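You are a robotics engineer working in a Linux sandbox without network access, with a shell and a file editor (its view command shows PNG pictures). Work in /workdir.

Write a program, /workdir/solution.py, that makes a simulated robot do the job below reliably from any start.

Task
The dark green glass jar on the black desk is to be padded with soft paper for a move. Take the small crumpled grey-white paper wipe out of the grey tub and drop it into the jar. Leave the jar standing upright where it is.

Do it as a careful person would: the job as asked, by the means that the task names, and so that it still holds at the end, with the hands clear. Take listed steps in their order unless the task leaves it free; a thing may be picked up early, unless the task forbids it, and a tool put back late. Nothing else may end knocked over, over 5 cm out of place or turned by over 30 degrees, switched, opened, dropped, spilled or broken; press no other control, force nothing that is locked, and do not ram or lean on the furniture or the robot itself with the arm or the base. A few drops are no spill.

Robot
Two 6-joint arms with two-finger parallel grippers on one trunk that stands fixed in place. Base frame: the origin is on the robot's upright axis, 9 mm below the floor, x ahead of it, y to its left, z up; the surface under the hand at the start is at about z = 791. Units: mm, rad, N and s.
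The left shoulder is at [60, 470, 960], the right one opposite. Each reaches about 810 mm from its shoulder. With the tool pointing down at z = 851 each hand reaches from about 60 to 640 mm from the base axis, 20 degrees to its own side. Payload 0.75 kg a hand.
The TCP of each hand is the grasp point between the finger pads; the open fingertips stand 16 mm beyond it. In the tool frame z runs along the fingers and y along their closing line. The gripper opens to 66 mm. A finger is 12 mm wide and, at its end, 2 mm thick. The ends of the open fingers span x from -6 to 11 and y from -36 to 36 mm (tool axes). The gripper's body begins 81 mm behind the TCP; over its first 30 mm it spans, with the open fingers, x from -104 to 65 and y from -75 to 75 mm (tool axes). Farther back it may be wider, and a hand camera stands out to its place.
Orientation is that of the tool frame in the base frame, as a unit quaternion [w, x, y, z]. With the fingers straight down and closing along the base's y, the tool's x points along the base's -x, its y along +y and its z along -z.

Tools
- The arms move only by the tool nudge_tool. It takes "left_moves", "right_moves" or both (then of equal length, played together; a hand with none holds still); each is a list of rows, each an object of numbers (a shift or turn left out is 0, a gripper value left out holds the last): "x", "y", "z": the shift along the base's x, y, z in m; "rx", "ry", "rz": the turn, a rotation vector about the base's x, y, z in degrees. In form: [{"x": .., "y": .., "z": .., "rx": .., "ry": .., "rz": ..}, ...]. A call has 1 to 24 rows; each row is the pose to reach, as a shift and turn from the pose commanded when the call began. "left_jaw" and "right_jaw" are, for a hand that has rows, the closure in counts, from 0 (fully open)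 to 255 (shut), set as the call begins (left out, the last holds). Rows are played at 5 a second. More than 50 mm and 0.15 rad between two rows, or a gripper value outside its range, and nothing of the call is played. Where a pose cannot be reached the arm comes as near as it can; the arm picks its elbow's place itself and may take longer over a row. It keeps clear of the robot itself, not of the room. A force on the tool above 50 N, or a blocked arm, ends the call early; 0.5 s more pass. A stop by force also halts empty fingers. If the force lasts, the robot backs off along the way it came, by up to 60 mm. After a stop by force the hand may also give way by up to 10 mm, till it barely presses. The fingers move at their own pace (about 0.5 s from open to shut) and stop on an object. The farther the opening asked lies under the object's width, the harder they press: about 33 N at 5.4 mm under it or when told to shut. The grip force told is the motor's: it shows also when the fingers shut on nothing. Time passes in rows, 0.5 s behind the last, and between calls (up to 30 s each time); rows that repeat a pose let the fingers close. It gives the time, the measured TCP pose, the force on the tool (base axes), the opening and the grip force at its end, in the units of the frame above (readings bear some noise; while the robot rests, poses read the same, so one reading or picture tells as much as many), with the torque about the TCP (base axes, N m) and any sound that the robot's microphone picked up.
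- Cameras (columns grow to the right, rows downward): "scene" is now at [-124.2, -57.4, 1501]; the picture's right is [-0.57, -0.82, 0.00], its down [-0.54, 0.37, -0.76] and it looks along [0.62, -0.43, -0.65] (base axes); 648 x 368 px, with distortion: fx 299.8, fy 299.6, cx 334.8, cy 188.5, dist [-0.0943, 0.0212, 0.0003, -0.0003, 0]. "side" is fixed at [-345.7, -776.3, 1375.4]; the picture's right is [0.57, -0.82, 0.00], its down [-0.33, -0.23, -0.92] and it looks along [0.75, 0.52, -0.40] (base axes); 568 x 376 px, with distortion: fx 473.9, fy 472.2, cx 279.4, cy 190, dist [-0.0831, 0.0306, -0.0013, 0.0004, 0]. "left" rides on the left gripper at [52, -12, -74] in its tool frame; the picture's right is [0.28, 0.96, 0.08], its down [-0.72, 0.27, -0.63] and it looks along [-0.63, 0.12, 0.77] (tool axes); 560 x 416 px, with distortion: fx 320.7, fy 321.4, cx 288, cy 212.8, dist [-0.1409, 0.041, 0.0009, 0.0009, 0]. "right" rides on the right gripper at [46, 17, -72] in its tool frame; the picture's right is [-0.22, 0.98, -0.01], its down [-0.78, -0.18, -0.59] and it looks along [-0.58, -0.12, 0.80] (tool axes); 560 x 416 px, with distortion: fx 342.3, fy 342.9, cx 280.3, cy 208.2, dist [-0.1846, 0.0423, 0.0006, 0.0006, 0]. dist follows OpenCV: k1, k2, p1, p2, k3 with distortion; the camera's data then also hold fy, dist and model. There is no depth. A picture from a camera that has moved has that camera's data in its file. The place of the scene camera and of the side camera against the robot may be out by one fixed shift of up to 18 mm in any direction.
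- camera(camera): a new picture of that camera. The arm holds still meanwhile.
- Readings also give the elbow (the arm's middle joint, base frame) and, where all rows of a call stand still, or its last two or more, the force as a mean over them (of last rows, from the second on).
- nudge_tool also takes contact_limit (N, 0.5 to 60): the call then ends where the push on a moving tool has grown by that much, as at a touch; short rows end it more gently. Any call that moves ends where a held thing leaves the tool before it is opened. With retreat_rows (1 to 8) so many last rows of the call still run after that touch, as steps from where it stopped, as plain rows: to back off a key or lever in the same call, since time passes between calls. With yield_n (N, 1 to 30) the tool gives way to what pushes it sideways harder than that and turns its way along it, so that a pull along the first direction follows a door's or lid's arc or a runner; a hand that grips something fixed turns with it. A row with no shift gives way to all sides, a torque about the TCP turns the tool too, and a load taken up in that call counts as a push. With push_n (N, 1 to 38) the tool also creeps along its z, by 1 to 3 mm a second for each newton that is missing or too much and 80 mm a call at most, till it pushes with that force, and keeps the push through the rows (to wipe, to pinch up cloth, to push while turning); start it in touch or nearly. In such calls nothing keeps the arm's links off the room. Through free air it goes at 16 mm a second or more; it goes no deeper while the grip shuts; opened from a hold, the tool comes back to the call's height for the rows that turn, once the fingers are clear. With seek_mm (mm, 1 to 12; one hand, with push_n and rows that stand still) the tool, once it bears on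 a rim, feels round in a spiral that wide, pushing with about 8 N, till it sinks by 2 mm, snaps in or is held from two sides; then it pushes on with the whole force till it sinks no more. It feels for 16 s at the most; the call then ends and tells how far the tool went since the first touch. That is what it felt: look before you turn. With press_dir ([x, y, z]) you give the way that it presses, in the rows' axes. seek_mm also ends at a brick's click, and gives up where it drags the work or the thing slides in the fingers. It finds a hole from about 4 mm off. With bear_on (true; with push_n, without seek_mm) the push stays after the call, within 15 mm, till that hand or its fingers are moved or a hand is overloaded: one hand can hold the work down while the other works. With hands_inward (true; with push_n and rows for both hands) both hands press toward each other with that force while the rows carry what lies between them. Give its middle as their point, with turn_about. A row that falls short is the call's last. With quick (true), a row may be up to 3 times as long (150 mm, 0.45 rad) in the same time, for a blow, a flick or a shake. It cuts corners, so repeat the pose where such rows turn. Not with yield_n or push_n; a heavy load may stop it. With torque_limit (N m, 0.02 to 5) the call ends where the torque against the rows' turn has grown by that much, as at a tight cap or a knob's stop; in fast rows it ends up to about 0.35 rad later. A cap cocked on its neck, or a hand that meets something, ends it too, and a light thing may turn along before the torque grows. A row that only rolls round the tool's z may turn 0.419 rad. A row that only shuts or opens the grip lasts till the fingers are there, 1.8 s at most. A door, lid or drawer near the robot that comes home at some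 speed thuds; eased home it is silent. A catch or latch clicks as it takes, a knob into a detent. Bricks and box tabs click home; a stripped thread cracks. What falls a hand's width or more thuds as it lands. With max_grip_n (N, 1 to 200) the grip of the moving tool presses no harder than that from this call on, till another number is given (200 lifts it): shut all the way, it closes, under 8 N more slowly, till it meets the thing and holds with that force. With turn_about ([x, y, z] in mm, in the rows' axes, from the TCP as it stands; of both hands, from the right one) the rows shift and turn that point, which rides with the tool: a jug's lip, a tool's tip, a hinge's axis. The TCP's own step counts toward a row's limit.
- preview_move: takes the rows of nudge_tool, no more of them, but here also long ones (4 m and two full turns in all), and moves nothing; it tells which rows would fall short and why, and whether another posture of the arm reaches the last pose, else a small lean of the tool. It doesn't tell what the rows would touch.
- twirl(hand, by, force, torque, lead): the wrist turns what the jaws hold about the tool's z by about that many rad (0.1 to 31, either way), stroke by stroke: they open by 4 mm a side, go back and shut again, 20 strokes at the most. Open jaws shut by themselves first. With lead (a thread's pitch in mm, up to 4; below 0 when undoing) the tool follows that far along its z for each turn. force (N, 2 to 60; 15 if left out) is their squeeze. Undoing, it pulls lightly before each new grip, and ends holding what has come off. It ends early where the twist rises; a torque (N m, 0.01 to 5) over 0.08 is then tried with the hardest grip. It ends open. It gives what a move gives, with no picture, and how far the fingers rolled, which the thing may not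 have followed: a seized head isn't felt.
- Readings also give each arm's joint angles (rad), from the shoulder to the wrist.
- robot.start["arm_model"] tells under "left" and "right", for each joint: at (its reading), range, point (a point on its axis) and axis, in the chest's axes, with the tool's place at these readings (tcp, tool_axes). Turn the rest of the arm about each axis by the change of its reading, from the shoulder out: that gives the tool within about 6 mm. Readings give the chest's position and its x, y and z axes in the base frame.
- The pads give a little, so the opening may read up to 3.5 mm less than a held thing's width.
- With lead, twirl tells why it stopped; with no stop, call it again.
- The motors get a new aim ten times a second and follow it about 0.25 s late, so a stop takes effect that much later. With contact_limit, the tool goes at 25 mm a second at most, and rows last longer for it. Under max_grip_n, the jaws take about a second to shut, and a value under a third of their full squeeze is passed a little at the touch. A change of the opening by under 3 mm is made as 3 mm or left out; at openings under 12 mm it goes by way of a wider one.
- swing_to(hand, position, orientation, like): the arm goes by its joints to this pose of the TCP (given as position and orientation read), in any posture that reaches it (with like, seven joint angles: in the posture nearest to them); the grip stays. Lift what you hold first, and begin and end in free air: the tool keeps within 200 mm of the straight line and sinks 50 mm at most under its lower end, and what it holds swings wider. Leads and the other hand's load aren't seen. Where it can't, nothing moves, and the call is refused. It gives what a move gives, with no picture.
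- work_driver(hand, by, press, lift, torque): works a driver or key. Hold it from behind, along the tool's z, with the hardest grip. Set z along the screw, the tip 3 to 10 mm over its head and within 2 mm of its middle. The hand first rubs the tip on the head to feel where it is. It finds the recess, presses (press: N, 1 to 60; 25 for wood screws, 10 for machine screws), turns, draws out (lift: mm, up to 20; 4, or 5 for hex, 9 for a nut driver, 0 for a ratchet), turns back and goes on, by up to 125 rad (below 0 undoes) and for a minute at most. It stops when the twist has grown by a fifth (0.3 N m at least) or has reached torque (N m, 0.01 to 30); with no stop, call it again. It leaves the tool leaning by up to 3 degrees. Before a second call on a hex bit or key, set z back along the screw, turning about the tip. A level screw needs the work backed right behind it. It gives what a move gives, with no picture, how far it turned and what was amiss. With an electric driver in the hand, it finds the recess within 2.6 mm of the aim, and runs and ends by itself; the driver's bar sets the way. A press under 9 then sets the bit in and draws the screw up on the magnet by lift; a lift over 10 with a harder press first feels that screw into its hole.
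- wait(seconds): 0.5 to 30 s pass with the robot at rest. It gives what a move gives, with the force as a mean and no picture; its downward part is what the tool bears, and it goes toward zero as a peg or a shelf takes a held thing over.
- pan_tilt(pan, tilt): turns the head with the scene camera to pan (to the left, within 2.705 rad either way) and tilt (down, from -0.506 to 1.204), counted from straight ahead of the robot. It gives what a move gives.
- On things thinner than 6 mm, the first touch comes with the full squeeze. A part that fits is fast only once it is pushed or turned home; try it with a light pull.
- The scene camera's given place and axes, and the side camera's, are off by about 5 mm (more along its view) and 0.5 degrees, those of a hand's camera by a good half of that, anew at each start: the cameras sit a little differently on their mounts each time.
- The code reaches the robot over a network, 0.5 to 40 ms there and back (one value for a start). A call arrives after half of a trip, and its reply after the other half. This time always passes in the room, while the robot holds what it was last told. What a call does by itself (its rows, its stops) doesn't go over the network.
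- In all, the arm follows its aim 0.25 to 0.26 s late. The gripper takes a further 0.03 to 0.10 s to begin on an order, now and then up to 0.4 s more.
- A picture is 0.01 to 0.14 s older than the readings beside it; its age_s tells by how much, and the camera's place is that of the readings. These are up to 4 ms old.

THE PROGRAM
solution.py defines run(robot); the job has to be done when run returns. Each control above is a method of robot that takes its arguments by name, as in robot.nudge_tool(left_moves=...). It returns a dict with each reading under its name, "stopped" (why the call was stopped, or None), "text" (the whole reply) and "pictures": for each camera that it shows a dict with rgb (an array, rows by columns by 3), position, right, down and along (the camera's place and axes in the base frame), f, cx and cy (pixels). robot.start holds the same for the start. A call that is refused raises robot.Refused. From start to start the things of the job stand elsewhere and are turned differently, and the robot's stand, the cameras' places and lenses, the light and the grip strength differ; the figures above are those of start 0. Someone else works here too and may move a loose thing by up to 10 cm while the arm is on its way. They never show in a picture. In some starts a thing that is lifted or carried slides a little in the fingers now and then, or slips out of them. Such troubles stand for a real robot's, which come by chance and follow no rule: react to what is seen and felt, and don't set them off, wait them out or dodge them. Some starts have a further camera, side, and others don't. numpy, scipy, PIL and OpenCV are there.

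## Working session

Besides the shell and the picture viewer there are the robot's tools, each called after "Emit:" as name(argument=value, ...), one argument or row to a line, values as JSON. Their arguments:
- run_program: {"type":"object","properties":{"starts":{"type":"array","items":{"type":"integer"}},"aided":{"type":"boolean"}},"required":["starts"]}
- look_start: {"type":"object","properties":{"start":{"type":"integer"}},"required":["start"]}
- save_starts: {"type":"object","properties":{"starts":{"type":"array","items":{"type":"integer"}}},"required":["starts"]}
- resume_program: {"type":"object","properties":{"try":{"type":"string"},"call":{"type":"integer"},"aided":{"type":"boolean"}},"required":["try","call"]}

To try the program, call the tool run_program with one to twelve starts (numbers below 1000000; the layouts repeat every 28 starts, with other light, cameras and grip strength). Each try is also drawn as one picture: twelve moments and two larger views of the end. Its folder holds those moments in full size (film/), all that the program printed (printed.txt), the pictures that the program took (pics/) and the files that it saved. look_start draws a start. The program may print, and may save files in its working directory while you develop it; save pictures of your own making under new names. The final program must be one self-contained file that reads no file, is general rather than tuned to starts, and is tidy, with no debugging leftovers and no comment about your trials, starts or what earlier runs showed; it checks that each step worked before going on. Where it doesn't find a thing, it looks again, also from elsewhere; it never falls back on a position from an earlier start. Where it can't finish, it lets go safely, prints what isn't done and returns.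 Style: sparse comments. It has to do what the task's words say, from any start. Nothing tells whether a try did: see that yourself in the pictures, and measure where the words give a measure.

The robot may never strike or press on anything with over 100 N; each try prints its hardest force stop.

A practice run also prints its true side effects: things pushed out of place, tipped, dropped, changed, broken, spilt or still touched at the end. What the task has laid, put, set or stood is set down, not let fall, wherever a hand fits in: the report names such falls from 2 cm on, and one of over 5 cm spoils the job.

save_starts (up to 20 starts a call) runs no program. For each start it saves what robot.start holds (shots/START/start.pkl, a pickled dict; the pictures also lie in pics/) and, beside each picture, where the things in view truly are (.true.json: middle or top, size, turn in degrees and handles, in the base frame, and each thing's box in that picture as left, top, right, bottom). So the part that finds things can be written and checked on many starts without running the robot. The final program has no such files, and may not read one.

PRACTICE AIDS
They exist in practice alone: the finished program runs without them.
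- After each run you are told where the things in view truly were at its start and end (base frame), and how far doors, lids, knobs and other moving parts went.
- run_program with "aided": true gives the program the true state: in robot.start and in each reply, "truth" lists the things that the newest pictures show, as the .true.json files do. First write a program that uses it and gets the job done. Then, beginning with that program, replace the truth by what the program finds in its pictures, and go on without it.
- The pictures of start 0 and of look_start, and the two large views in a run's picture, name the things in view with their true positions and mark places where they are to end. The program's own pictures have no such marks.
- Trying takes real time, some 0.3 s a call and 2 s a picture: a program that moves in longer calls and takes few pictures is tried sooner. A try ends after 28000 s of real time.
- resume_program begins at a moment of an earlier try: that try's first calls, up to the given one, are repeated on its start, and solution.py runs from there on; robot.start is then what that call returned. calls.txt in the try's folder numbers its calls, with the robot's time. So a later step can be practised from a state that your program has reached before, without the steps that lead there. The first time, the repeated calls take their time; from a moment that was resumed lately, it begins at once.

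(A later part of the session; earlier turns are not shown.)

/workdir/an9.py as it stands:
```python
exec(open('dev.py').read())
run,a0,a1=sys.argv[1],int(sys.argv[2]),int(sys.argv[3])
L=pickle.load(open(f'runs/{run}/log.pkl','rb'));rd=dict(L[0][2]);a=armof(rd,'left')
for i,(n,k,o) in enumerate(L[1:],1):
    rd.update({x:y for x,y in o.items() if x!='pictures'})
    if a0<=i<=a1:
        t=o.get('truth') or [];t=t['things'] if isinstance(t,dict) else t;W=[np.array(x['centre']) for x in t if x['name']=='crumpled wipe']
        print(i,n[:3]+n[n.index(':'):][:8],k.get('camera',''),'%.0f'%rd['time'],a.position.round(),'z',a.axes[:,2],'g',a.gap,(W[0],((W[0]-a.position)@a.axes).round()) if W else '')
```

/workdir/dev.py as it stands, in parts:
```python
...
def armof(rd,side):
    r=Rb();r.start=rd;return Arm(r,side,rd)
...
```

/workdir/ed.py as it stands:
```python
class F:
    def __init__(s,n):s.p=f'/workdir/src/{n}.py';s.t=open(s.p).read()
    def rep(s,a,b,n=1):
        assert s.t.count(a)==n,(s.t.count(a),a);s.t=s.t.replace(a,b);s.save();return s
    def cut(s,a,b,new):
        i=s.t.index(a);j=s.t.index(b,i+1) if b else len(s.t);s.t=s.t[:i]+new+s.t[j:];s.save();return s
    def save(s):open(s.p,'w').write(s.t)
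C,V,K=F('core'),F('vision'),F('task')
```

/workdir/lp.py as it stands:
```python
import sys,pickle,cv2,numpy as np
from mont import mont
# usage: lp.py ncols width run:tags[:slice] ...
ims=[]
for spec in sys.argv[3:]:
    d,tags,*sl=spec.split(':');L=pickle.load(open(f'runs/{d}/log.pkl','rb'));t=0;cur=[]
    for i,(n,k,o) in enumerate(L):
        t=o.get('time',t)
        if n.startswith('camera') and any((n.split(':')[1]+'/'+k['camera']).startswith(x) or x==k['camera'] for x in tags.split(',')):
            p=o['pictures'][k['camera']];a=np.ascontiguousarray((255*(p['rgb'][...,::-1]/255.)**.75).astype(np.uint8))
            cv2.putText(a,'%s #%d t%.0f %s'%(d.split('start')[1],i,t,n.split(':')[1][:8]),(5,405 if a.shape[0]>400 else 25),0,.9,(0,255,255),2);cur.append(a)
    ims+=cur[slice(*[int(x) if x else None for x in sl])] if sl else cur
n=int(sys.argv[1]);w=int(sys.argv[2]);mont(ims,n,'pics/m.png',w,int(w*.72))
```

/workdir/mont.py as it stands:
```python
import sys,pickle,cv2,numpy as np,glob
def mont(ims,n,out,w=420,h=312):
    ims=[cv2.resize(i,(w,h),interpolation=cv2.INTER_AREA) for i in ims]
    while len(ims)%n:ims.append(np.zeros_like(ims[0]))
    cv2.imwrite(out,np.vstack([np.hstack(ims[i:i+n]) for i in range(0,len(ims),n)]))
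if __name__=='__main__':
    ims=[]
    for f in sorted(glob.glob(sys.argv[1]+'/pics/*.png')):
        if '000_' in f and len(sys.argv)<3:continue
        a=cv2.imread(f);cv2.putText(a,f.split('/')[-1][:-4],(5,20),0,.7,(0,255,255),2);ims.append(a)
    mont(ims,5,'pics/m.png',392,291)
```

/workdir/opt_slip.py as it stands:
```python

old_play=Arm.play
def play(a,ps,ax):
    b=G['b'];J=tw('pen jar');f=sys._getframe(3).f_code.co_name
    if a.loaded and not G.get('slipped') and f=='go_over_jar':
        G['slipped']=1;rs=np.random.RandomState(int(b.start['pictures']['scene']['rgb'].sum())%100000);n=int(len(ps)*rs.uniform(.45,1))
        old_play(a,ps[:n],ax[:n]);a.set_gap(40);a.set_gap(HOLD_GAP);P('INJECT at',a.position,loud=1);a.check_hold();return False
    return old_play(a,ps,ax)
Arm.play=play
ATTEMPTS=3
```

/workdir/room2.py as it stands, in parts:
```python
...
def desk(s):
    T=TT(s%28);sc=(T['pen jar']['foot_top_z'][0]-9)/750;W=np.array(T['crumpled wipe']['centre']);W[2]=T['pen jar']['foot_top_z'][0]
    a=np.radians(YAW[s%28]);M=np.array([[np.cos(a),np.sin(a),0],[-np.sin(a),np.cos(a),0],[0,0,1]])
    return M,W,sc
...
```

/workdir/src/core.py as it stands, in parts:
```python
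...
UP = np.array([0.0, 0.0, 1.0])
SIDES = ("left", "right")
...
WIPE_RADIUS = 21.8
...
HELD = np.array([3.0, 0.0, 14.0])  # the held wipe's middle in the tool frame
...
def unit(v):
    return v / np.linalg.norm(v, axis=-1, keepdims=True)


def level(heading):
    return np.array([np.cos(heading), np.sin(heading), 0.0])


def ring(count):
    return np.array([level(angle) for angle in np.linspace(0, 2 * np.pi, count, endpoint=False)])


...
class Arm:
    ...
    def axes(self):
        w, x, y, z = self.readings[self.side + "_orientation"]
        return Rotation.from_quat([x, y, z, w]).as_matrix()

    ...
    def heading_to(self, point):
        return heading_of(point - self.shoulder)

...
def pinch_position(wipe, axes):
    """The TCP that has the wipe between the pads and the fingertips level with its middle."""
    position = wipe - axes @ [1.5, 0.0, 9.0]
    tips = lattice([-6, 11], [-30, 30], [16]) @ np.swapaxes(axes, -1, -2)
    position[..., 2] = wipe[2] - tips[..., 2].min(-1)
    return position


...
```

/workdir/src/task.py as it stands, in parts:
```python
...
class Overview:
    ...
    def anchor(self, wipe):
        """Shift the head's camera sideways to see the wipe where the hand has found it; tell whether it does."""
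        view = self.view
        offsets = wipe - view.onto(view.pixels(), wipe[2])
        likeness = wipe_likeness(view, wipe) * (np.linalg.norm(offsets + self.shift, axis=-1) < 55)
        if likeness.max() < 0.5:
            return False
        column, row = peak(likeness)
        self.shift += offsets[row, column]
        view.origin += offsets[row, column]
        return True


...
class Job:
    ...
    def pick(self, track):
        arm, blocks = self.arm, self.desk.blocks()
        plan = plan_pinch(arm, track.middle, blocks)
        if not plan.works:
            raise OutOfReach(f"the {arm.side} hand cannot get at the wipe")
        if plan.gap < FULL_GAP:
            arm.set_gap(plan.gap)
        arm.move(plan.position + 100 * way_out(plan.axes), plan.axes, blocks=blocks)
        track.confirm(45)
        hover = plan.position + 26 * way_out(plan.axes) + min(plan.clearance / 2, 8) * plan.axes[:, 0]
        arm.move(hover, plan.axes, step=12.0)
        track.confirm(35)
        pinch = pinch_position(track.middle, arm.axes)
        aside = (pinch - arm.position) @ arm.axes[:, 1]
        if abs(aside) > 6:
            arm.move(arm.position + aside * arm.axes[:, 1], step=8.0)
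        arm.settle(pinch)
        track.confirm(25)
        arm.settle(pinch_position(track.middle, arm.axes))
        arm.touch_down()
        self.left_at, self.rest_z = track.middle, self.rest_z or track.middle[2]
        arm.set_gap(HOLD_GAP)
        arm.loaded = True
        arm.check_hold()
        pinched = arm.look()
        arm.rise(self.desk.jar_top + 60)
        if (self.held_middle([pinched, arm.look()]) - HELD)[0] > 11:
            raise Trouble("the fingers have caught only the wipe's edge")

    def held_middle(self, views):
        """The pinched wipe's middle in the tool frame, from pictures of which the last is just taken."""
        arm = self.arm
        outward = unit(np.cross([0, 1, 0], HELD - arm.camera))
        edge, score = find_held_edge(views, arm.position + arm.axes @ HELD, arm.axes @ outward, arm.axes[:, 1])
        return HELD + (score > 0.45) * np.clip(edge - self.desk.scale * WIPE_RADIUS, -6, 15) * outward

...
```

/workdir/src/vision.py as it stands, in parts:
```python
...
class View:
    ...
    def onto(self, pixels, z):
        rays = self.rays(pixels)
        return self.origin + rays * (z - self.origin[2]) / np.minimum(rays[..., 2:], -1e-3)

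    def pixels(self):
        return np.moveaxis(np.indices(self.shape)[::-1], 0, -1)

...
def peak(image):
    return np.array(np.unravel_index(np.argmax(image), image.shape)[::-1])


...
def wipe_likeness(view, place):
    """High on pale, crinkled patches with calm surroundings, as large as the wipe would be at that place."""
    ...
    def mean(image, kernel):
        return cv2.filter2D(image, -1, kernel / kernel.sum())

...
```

```bash
cd /workdir && cat > an10.py <<'E'
exec(open('dev.py').read())
import glob
for f in sorted(glob.glob(f'runs/{sys.argv[1]}*/log.pkl')):
    L=pickle.load(open(f,'rb'));rd=dict(L[0][2]);A={s:armof(rd,s) for s in SIDES};p0=None
    for i,(n,k,o) in enumerate(L[1:],1):
        rd.update({x:y for x,y in o.items() if x!='pictures'})
        if n=='camera:pick':a=A[k['camera']];p0=a.position
        if n=='nudge_tool:pick' and 200<max(k.get('left_jaw',0),k.get('right_jaw',0))<220:
            d=a.position-p0;fw=unit(-a.axes[:,0]*[1,1,0]);sd=np.cross(UP,fw)
            print(f.split('/')[1],'lean %.0f'%np.degrees(np.arccos(-a.axes[2,2])),'fw %.1f side %.1f up %.1f'%(d@fw,d@sd,d[2]),'radial %.1f'%(d@level(a.heading_to(a.position))))
E
python an10.py 023; python an9.py 023_start97 30 60 | grep -v "cam:"; grep "jar\|centred" runs/023_start97/out.txt; python lp.py 4 480 023_start97:pick,look_for,centre,sees
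```

```text
023_start100 lean 44 fw -6.3 side -0.7 up -8.6 radial -5.2
023_start108 lean 19 fw -1.1 side 1.3 up -4.6 radial -1.1
023_start109 lean 38 fw 0.1 side 0.3 up -5.2 radial 0.1
023_start110 lean 32 fw 0.0 side 1.1 up -8.3 radial 0.0
023_start18 lean 9 fw -7.0 side 3.6 up -1.7 radial -7.0
023_start18 lean 35 fw 8.5 side -0.5 up -1.3 radial 7.8
023_start20 lean 10 fw 2.5 side 0.3 up -0.9 radial 2.5
023_start27 lean 22 fw -1.0 side 0.2 up -6.9 radial -1.0
023_start97 lean 22 fw 2.3 side 5.0 up 6.6 radial 2.3
30 nud:pick  30 [646. 188. 820.] z [ 0.3 -0.2 -0.9] g 66.0 (array([649., 192., 810.]), array([ 3.,  5., 10.]))
31 nud:pick  31 [646. 188. 820.] z [ 0.3 -0.2 -0.9] g 66.0 (array([649., 192., 810.]), array([ 2.,  5., 10.]))
32 nud:pick  32 [644. 188. 820.] z [ 0.3 -0.2 -0.9] g 66.0 (array([649., 193., 810.]), array([ 2.,  6., 10.]))
33 nud:pick  33 [645. 188. 820.] z [ 0.3 -0.2 -0.9] g 66.0 (array([649., 193., 810.]), array([ 2.,  6., 10.]))
34 nud:pick  34 [645. 189. 820.] z [ 0.3 -0.2 -0.9] g 66.0 (array([650., 193., 810.]), array([ 1.,  6., 11.]))
35 nud:pick  34 [645. 189. 821.] z [ 0.3 -0.2 -0.9] g 66.0 (array([650., 193., 810.]), array([ 1.,  6., 11.]))
36 nud:pick  35 [647. 188. 827.] z [ 0.3 -0.2 -0.9] g 66.0 (array([650., 193., 810.]), array([ 5.,  6., 16.]))
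37 nud:pick  36 [647. 188. 828.] z [ 0.3 -0.2 -0.9] g 10.6 (array([651., 194., 811.]), array([ 5.,  7., 16.]))
39 nud:pick  37 [645. 189. 835.] z [ 0.3 -0.2 -0.9] g 11.2 (array([649., 195., 818.]), array([ 5.,  7., 16.]))
40 nud:pick  39 [633. 194. 908.] z [ 0.3 -0.2 -0.9] g 11.2 (array([636., 199., 890.]), array([ 6.,  6., 17.]))
41 nud:pick  40 [594. 212. 988.] z [ 0.3 -0.2 -0.9] g 11.2 (array([598., 217., 970.]), array([ 5.,  6., 17.]))
43 nud:go_over  45 [ 531.  532. 1013.] z [ 0.4  0.4 -0.8] g 11.2 (array([537., 543., 991.]), array([-2., -4., 25.]))
45 nud:look_fo  46 [ 558.  591. 1006.] z [ 0.4  0.4 -0.8] g 11.2 (array([565., 601., 985.]), array([-2., -3., 24.]))
47 nud:centre_  48 [604. 577. 991.] z [ 0.4  0.4 -0.8] g 11.2 (array([612., 588., 969.]), array([-1., -3., 25.]))
49 nud:centre_  49 [616. 583. 970.] z [ 0.4  0.4 -0.8] g 11.2 (array([622., 594., 949.]), array([-1., -4., 24.]))
51 nud:centre_  50 [628. 592. 956.] z [ 0.4  0.4 -0.8] g 11.2 (array([635., 604., 934.]), array([-1., -4., 25.]))
53 nud:open_ov  52 [630. 592. 957.] z [ 0.4  0.4 -0.8] g 48.2 (array([637., 600., 822.]), array([-63.,   1., 119.]))
54 nud:open_ov  54 [630. 592. 957.] z [ 0.4  0.4 -0.8] g 66.0 (array([637., 600., 822.]), array([-63.,   1., 119.]))
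56 nud:open_ov  55 [622. 586. 984.] z [ 0.4  0.4 -0.8] g 66.0 (array([637., 600., 822.]), array([-69.,   2., 148.]))
57 nud:open_ov  57 [622. 585. 986.] z [ 0.4  0.4 -0.8] g 4.0 (array([637., 600., 822.]), array([-70.,   1., 150.]))
58 nud:open_ov  59 [ 529.  511. 1033.] z [ 0.4  0.4 -0.8] g 4.0 (array([637., 600., 822.]), array([  2.,   4., 253.]))
3 desk z 789 sc 1.040 in 39.3 jar [17.8 26.1 -5.5] shift [0. 0. 0.] glass [682.4 744.6 789. ]
13 desk z 789 sc 1.040 in 39.3 jar [ 3.1 12.9 -5.5] shift [-14.7 -13.2   0. ] glass [664.5 735.4 789. ]
46 jar [12.4  0.4 -0.1] 0.90 0.65
48 jar [10.  -1.1 -1.3] 0.97 0.58
49 jar [ 8.3 -3.2 -1. ] 0.95 0.58
50 jar [ 8.  -4.6 -1.8] 0.80 0.39
50 centred True [12.  7. 11.]
```

View /workdir/pics/m.png

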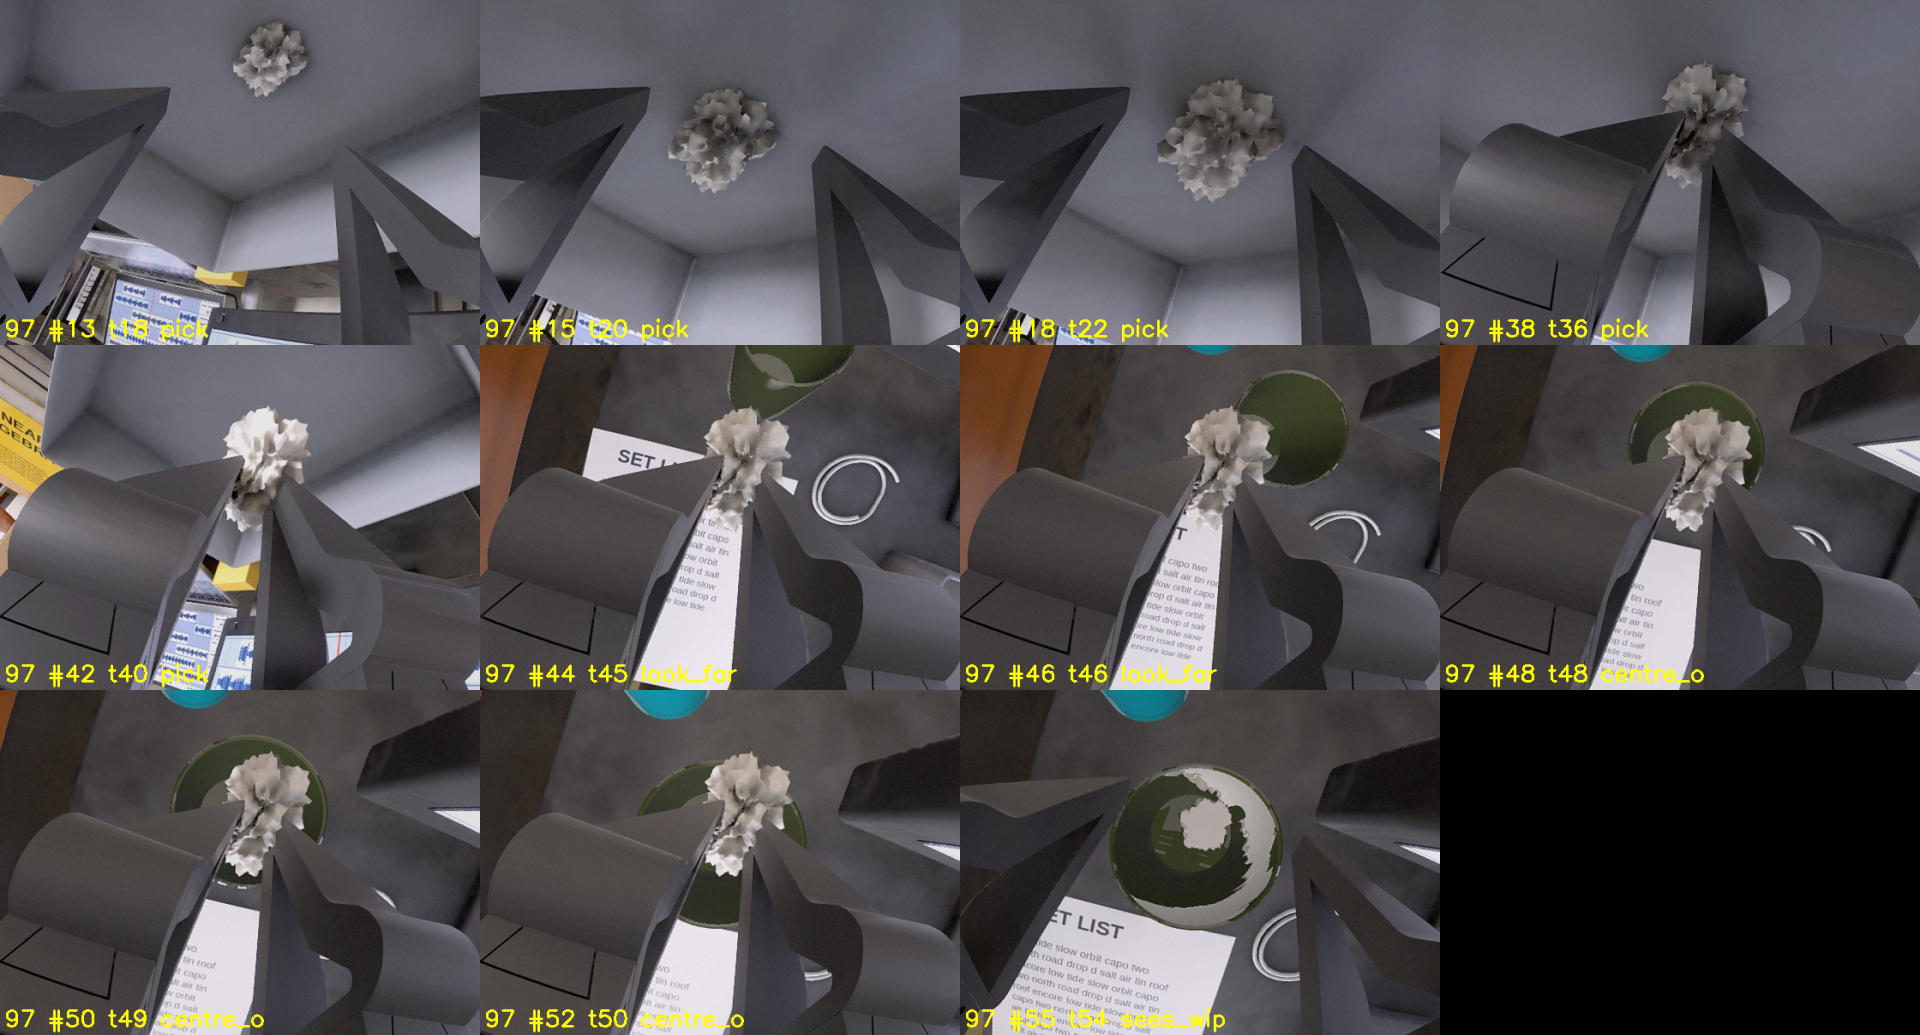

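```bash
cd /workdir && cat > an11.py <<'E'
import glob,re,numpy as np
rows=[]
for f in sorted(sum([glob.glob(f'runs/{r}*/out.txt') for r in __import__('sys').argv[1:]],[])):
    vec=lambda s:np.array([float(x) for x in s[s.index('[')+1:s.index(']')].split()])
    for l in open(f):
        w=l.split()
        if w[1]=='desk':sc=float(w[5])
        if w[1]=='pinch':pl=vec(l)[1]
        if w[1]=='edge':e,q=float(w[2]),float(w[4])
        if w[1]=='release':r=vec(l)
        if w[1]=='centred' and w[2]=='True':
            T=vec(l);h=np.radians(r[0]);fw=T[0]*np.cos(h)+T[1]*np.sin(h);sd=-T[0]*np.sin(h)+T[1]*np.cos(h)
            if abs(T[2])>60:continue
            used=(q>.45)*np.clip(e-sc*21.8,-6,15);lean=np.radians(r[1]);k=.87*np.cos(lean)+.49*np.sin(lean)
            rows.append((e-sc*21.8,q,fw+used*k,fw,sd,T[2],pl));print(f.split('/')[1],'pl %2.0f rl %2.0f e %5.1f q %.2f used %4.1f fw %5.1f raw %5.1f side %5.1f up %.0f'%(pl,r[1],e-sc*21.8,q,used,fw,fw+used*k,sd,T[2]))
R=np.array(rows);g=R[:,1]>.45;p=np.polyfit(R[g,0],R[g,2],1);print(p,'res',np.std(R[g,2]-np.polyval(p,R[g,0])),'fw',R[:,3].mean(),R[:,3].std(),'raw',R[:,2].mean(),R[:,2].std(),'side',R[:,4].mean(),R[:,4].std())
E
python an11.py 018 019 02
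```

```text
018_start100 pl 35 rl 51 e  -1.6 q 0.22 used -0.0 fw   5.2 raw   5.2 side   2.6 up 6
018_start101 pl 10 rl 36 e  -8.5 q 0.53 used -6.0 fw  12.4 raw   6.4 side  -0.6 up 12
018_start103 pl 40 rl 36 e  -1.3 q 0.65 used -1.3 fw  -1.5 raw  -2.8 side   1.6 up 27
018_start106 pl 12 rl 36 e   4.7 q 0.53 used  4.7 fw  -4.1 raw   0.5 side  -1.8 up 24
018_start108 pl 20 rl 42 e -13.6 q 0.33 used -0.0 fw  10.7 raw  10.7 side  -4.7 up 24
018_start109 pl 38 rl 48 e -12.3 q 0.63 used -6.0 fw   5.0 raw  -0.6 side  -2.6 up 21
018_start110 pl 30 rl 36 e   1.9 q 0.52 used  1.9 fw  -1.7 raw   0.2 side   4.8 up 14
018_start86 pl 33 rl 36 e  -6.9 q 0.50 used -6.0 fw   9.1 raw   3.2 side   1.4 up 31
018_start88 pl 30 rl 36 e  -1.6 q 0.62 used -1.6 fw   2.0 raw   0.4 side   3.6 up 17
018_start91 pl 10 rl 36 e  -3.3 q 0.65 used -3.3 fw  -0.9 raw  -4.1 side   3.0 up 23
018_start97 pl 25 rl 36 e -10.7 q 0.65 used -6.0 fw  -2.7 raw  -8.6 side  -1.7 up 6
018_start99 pl 25 rl 57 e  -8.3 q 0.52 used -6.0 fw   7.0 raw   1.7 side   0.9 up 24
022_start100 pl 40 rl 51 e  -8.6 q 0.59 used -6.0 fw  10.0 raw   4.4 side  -0.9 up 16
022_start108 pl 20 rl 39 e -17.6 q 0.48 used -6.0 fw   0.5 raw  -5.4 side  -4.0 up 22
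022_start109 pl 40 rl 45 e  12.2 q 0.55 used 12.2 fw  -3.6 raw   8.2 side  -1.8 up 22
022_start110 pl 30 rl 36 e   0.4 q 0.56 used  0.4 fw  -2.1 raw  -1.6 side   3.4 up 20
022_start112 pl 10 rl 36 e -17.6 q 0.81 used -6.0 fw  -7.3 raw -13.2 side  -2.2 up 18
022_start97 pl 25 rl 36 e   6.3 q 0.56 used  6.3 fw   1.6 raw   7.8 side  -1.3 up 10
023_start100 pl 45 rl 51 e  -7.1 q 0.31 used -0.0 fw   1.7 raw   1.7 side  -3.2 up 3
023_start108 pl 20 rl 42 e -14.1 q 0.57 used -6.0 fw  -0.2 raw  -6.1 side  -4.1 up 22
023_start109 pl 38 rl 57 e  -0.3 q 0.61 used -0.3 fw  -0.1 raw  -0.4 side  -5.1 up 18
023_start110 pl 33 rl 36 e  -8.6 q 0.80 used -6.0 fw  -5.0 raw -10.9 side   6.3 up 16
023_start18 pl 35 rl 36 e  -0.6 q 0.75 used -0.6 fw   0.2 raw  -0.4 side  -2.0 up 11
023_start20 pl 10 rl 36 e   1.1 q 0.63 used  1.1 fw  -1.2 raw  -0.0 side   1.9 up 25
023_start27 pl 22 rl 36 e  -3.4 q 0.49 used -3.4 fw   0.0 raw  -3.4 side   0.0 up 21
023_start97 pl 22 rl 36 e  -7.7 q 0.63 used -6.0 fw  13.7 raw   7.8 side  -2.1 up 11
[0.41865534 1.16119376] res 4.689835381857999 fw 1.8764944261900425 5.490829724215045 raw 0.022854221820727442 5.820976105497356 side -0.32404928710195946 2.992543884131388
```

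```bash
cd /workdir && python lp.py 3 640 023_start109:scene
```

```text
(no output)
```

View /workdir/pics/m.png

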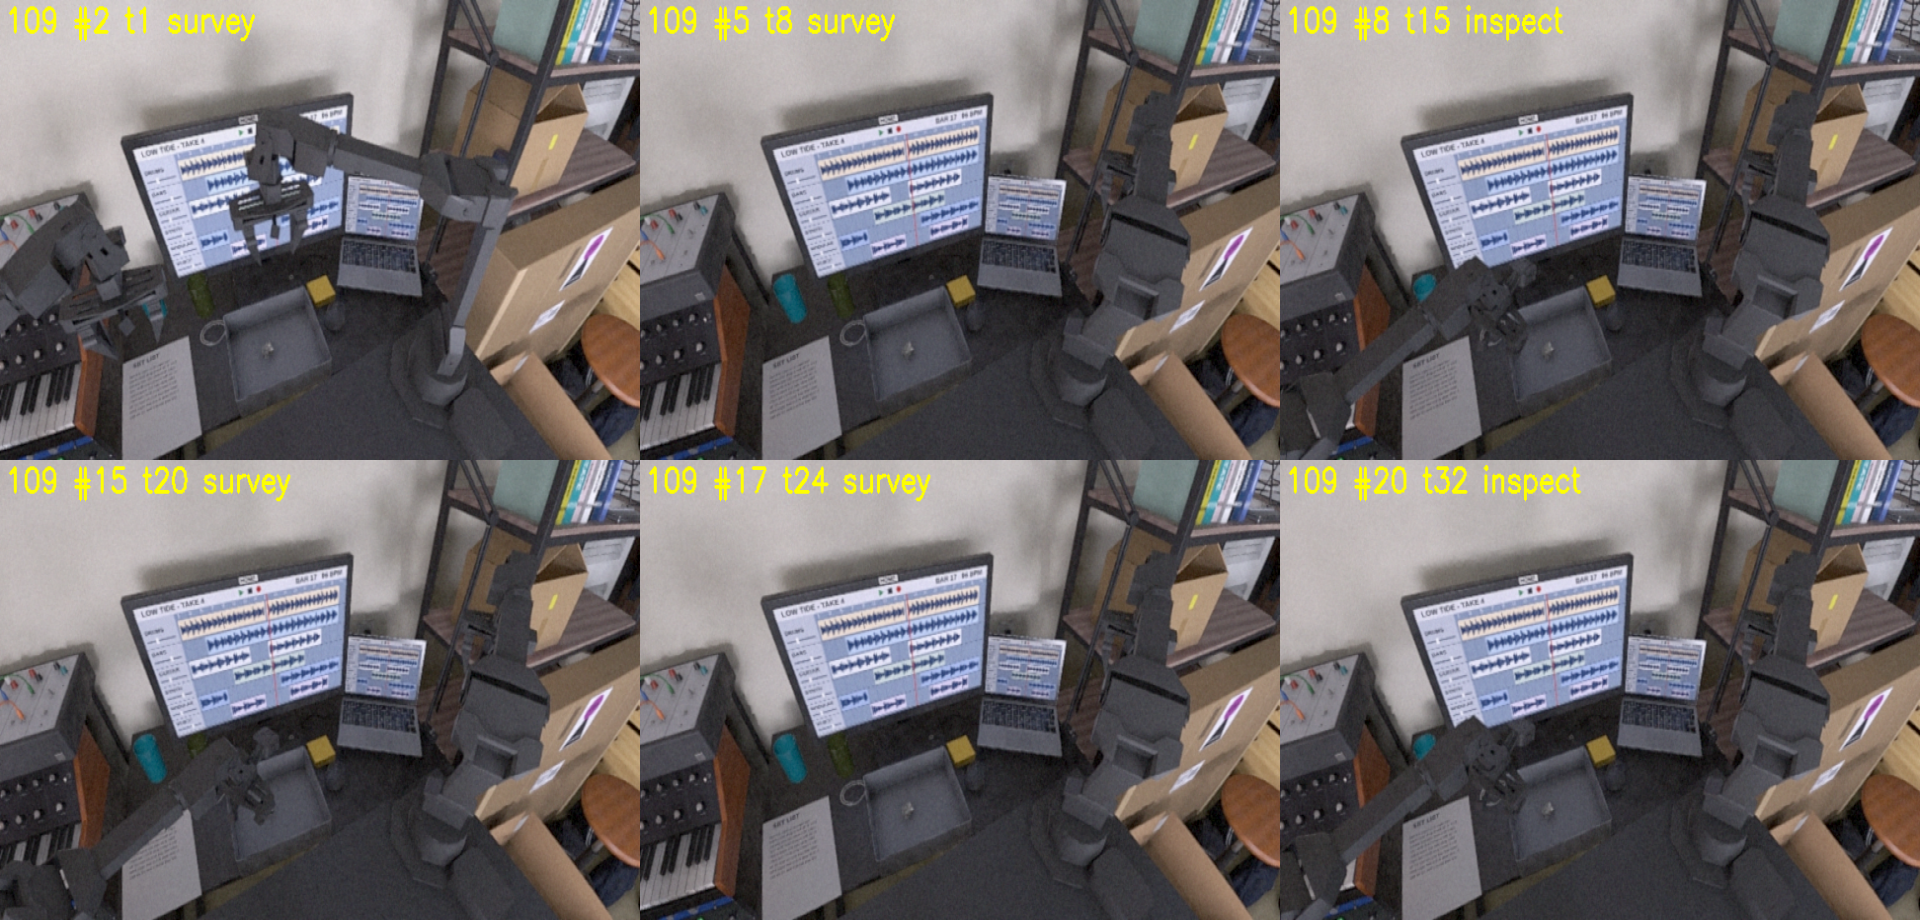

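```bash
cd /workdir && cat dev.py | head -30; cat > an12.py <<'E'
exec(open('dev.py').read())
import glob
pos,neg=[],[];seen=set()
for f in sorted(glob.glob('runs/0[12]*/log.pkl'),reverse=True):
    s=f.split('start')[1].split('/')[0]
    if s in seen:continue
    try:L=pickle.load(open(f,'rb'))
    except Exception:continue
    for n,k,o in L[1:]:
        if n=='camera:inspect' and k['camera']=='scene' and 'crumpled wipe' in o['T']:
            seen.add(s);v=View(o['pictures']['scene']);w=np.array(o['T']['crumpled wipe']['centre']);lk=wipe_likeness(v,w);pl=v.onto(v.pixels(),w[2])
            m=lk*(np.linalg.norm(pl-w,axis=-1)<40);c,r=peak(m);w2=pl[r,c];pos.append((m.max(),s))
            neg+=[(lk*(np.linalg.norm(pl-(w2+d),axis=-1)<55)).max() for d in 85*ring(8)]
            break
print(len(pos),[(round(float(a),2),b) for a,b in sorted(pos)[:8]]);print(np.percentile(neg,[50,75,90,95,99,100]))
E
python an12.py
```

```text
exec(open('src/core.py').read());exec(open('src/vision.py').read());exec(open('src/task.py').read())
import pickle,glob,sys,time
from room2 import desk,TT,YAW,truth
from mont import mont
np.set_printoptions(suppress=True,precision=1,linewidth=200)
def shots(R=range(40)):
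    for s in R:
        d=pickle.load(open(f'shots/{s}/start.pkl','rb'));yield s,'start','scene',d['pictures']['scene'],{**TT(s%28),**truth(s)},d
def logged(pat,tags=None,cam=None):
    for f in sorted(glob.glob(f'runs/{pat}/log.pkl')):
        s=int(f.split('start')[1].split('/')[0]);L=pickle.load(open(f,'rb'));T=dict(TT(s%28));rd=dict(L[0][2])
        for n,k,o in L:
            t=o.get('truth') or []
            if isinstance(t,dict):t=t['things']
            for x in t:T[x['name']]=x
            if not n.startswith('camera'):
                rd.update({a:b for a,b in o.items() if a!='pictures' or n=='start'});continue
            c=k['camera'];tag=n.split(':')[1]
            if (tags is None or tag in tags) and (cam is None or (c=='scene')==(cam=='scene')):yield s,tag,c,o['pictures'][c],dict(T),dict(rd)
def bgr(v,g=.7):return np.ascontiguousarray((255*(np.clip(v.rgb,0,255)[...,::-1]/255.)**g).astype(np.uint8))
def label(a,t):cv2.putText(a,str(t),(5,22),0,.7,(0,255,255),2);return a
pt=lambda p:tuple(int(round(x)) for x in p)
class Rb:pass
def armof(rd,side):
    r=Rb();r.start=rd;return Arm(r,side,rd)
class Replay:
    Refused=KeyError
    def __init__(s,run):s.L=pickle.load(open(f'runs/{run}/log.pkl','rb'));s.start=s.L[0][2];s.i=0
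    def __getattr__(s,n):
        def f(**k):
38 [(0.55, '109'), (0.58, '3'), (0.7, '20'), (0.71, '19'), (0.76, '21'), (0.77, '91'), (0.78, '0'), (0.8, '17')]
[0.1 0.2 0.3 0.4 0.5 0.5]
```

```bash
cd /workdir && rm -rf src_bak3 && cp -r src src_bak3 && cat > e7.py <<'E'
from ed import *
K.rep("if likeness.max() < 0.5:","if likeness.max() < 0.45:")
K.rep("return HELD + (score > 0.45) * np.clip(edge - self.desk.scale * WIPE_RADIUS, -6, 15) * outward",
      "beyond = edge - 0.9 * self.desk.scale * WIPE_RADIUS\n        return HELD + (score > 0.45) * np.clip(0.6 * beyond, -7, 15) * outward")
K.rep("- HELD)[0] > 11:","- HELD)[0] > 8:")
C.rep("position = wipe - axes @ [1.5, 0.0, 9.0]","position = wipe - axes @ [2.5, 0.0, 6.0]")
E
python e7.py && python build.py dev opt_slip.py && python mock.py 016_start9 | tail -3
```

```text
built 1284
The wipe is in the jar.
```

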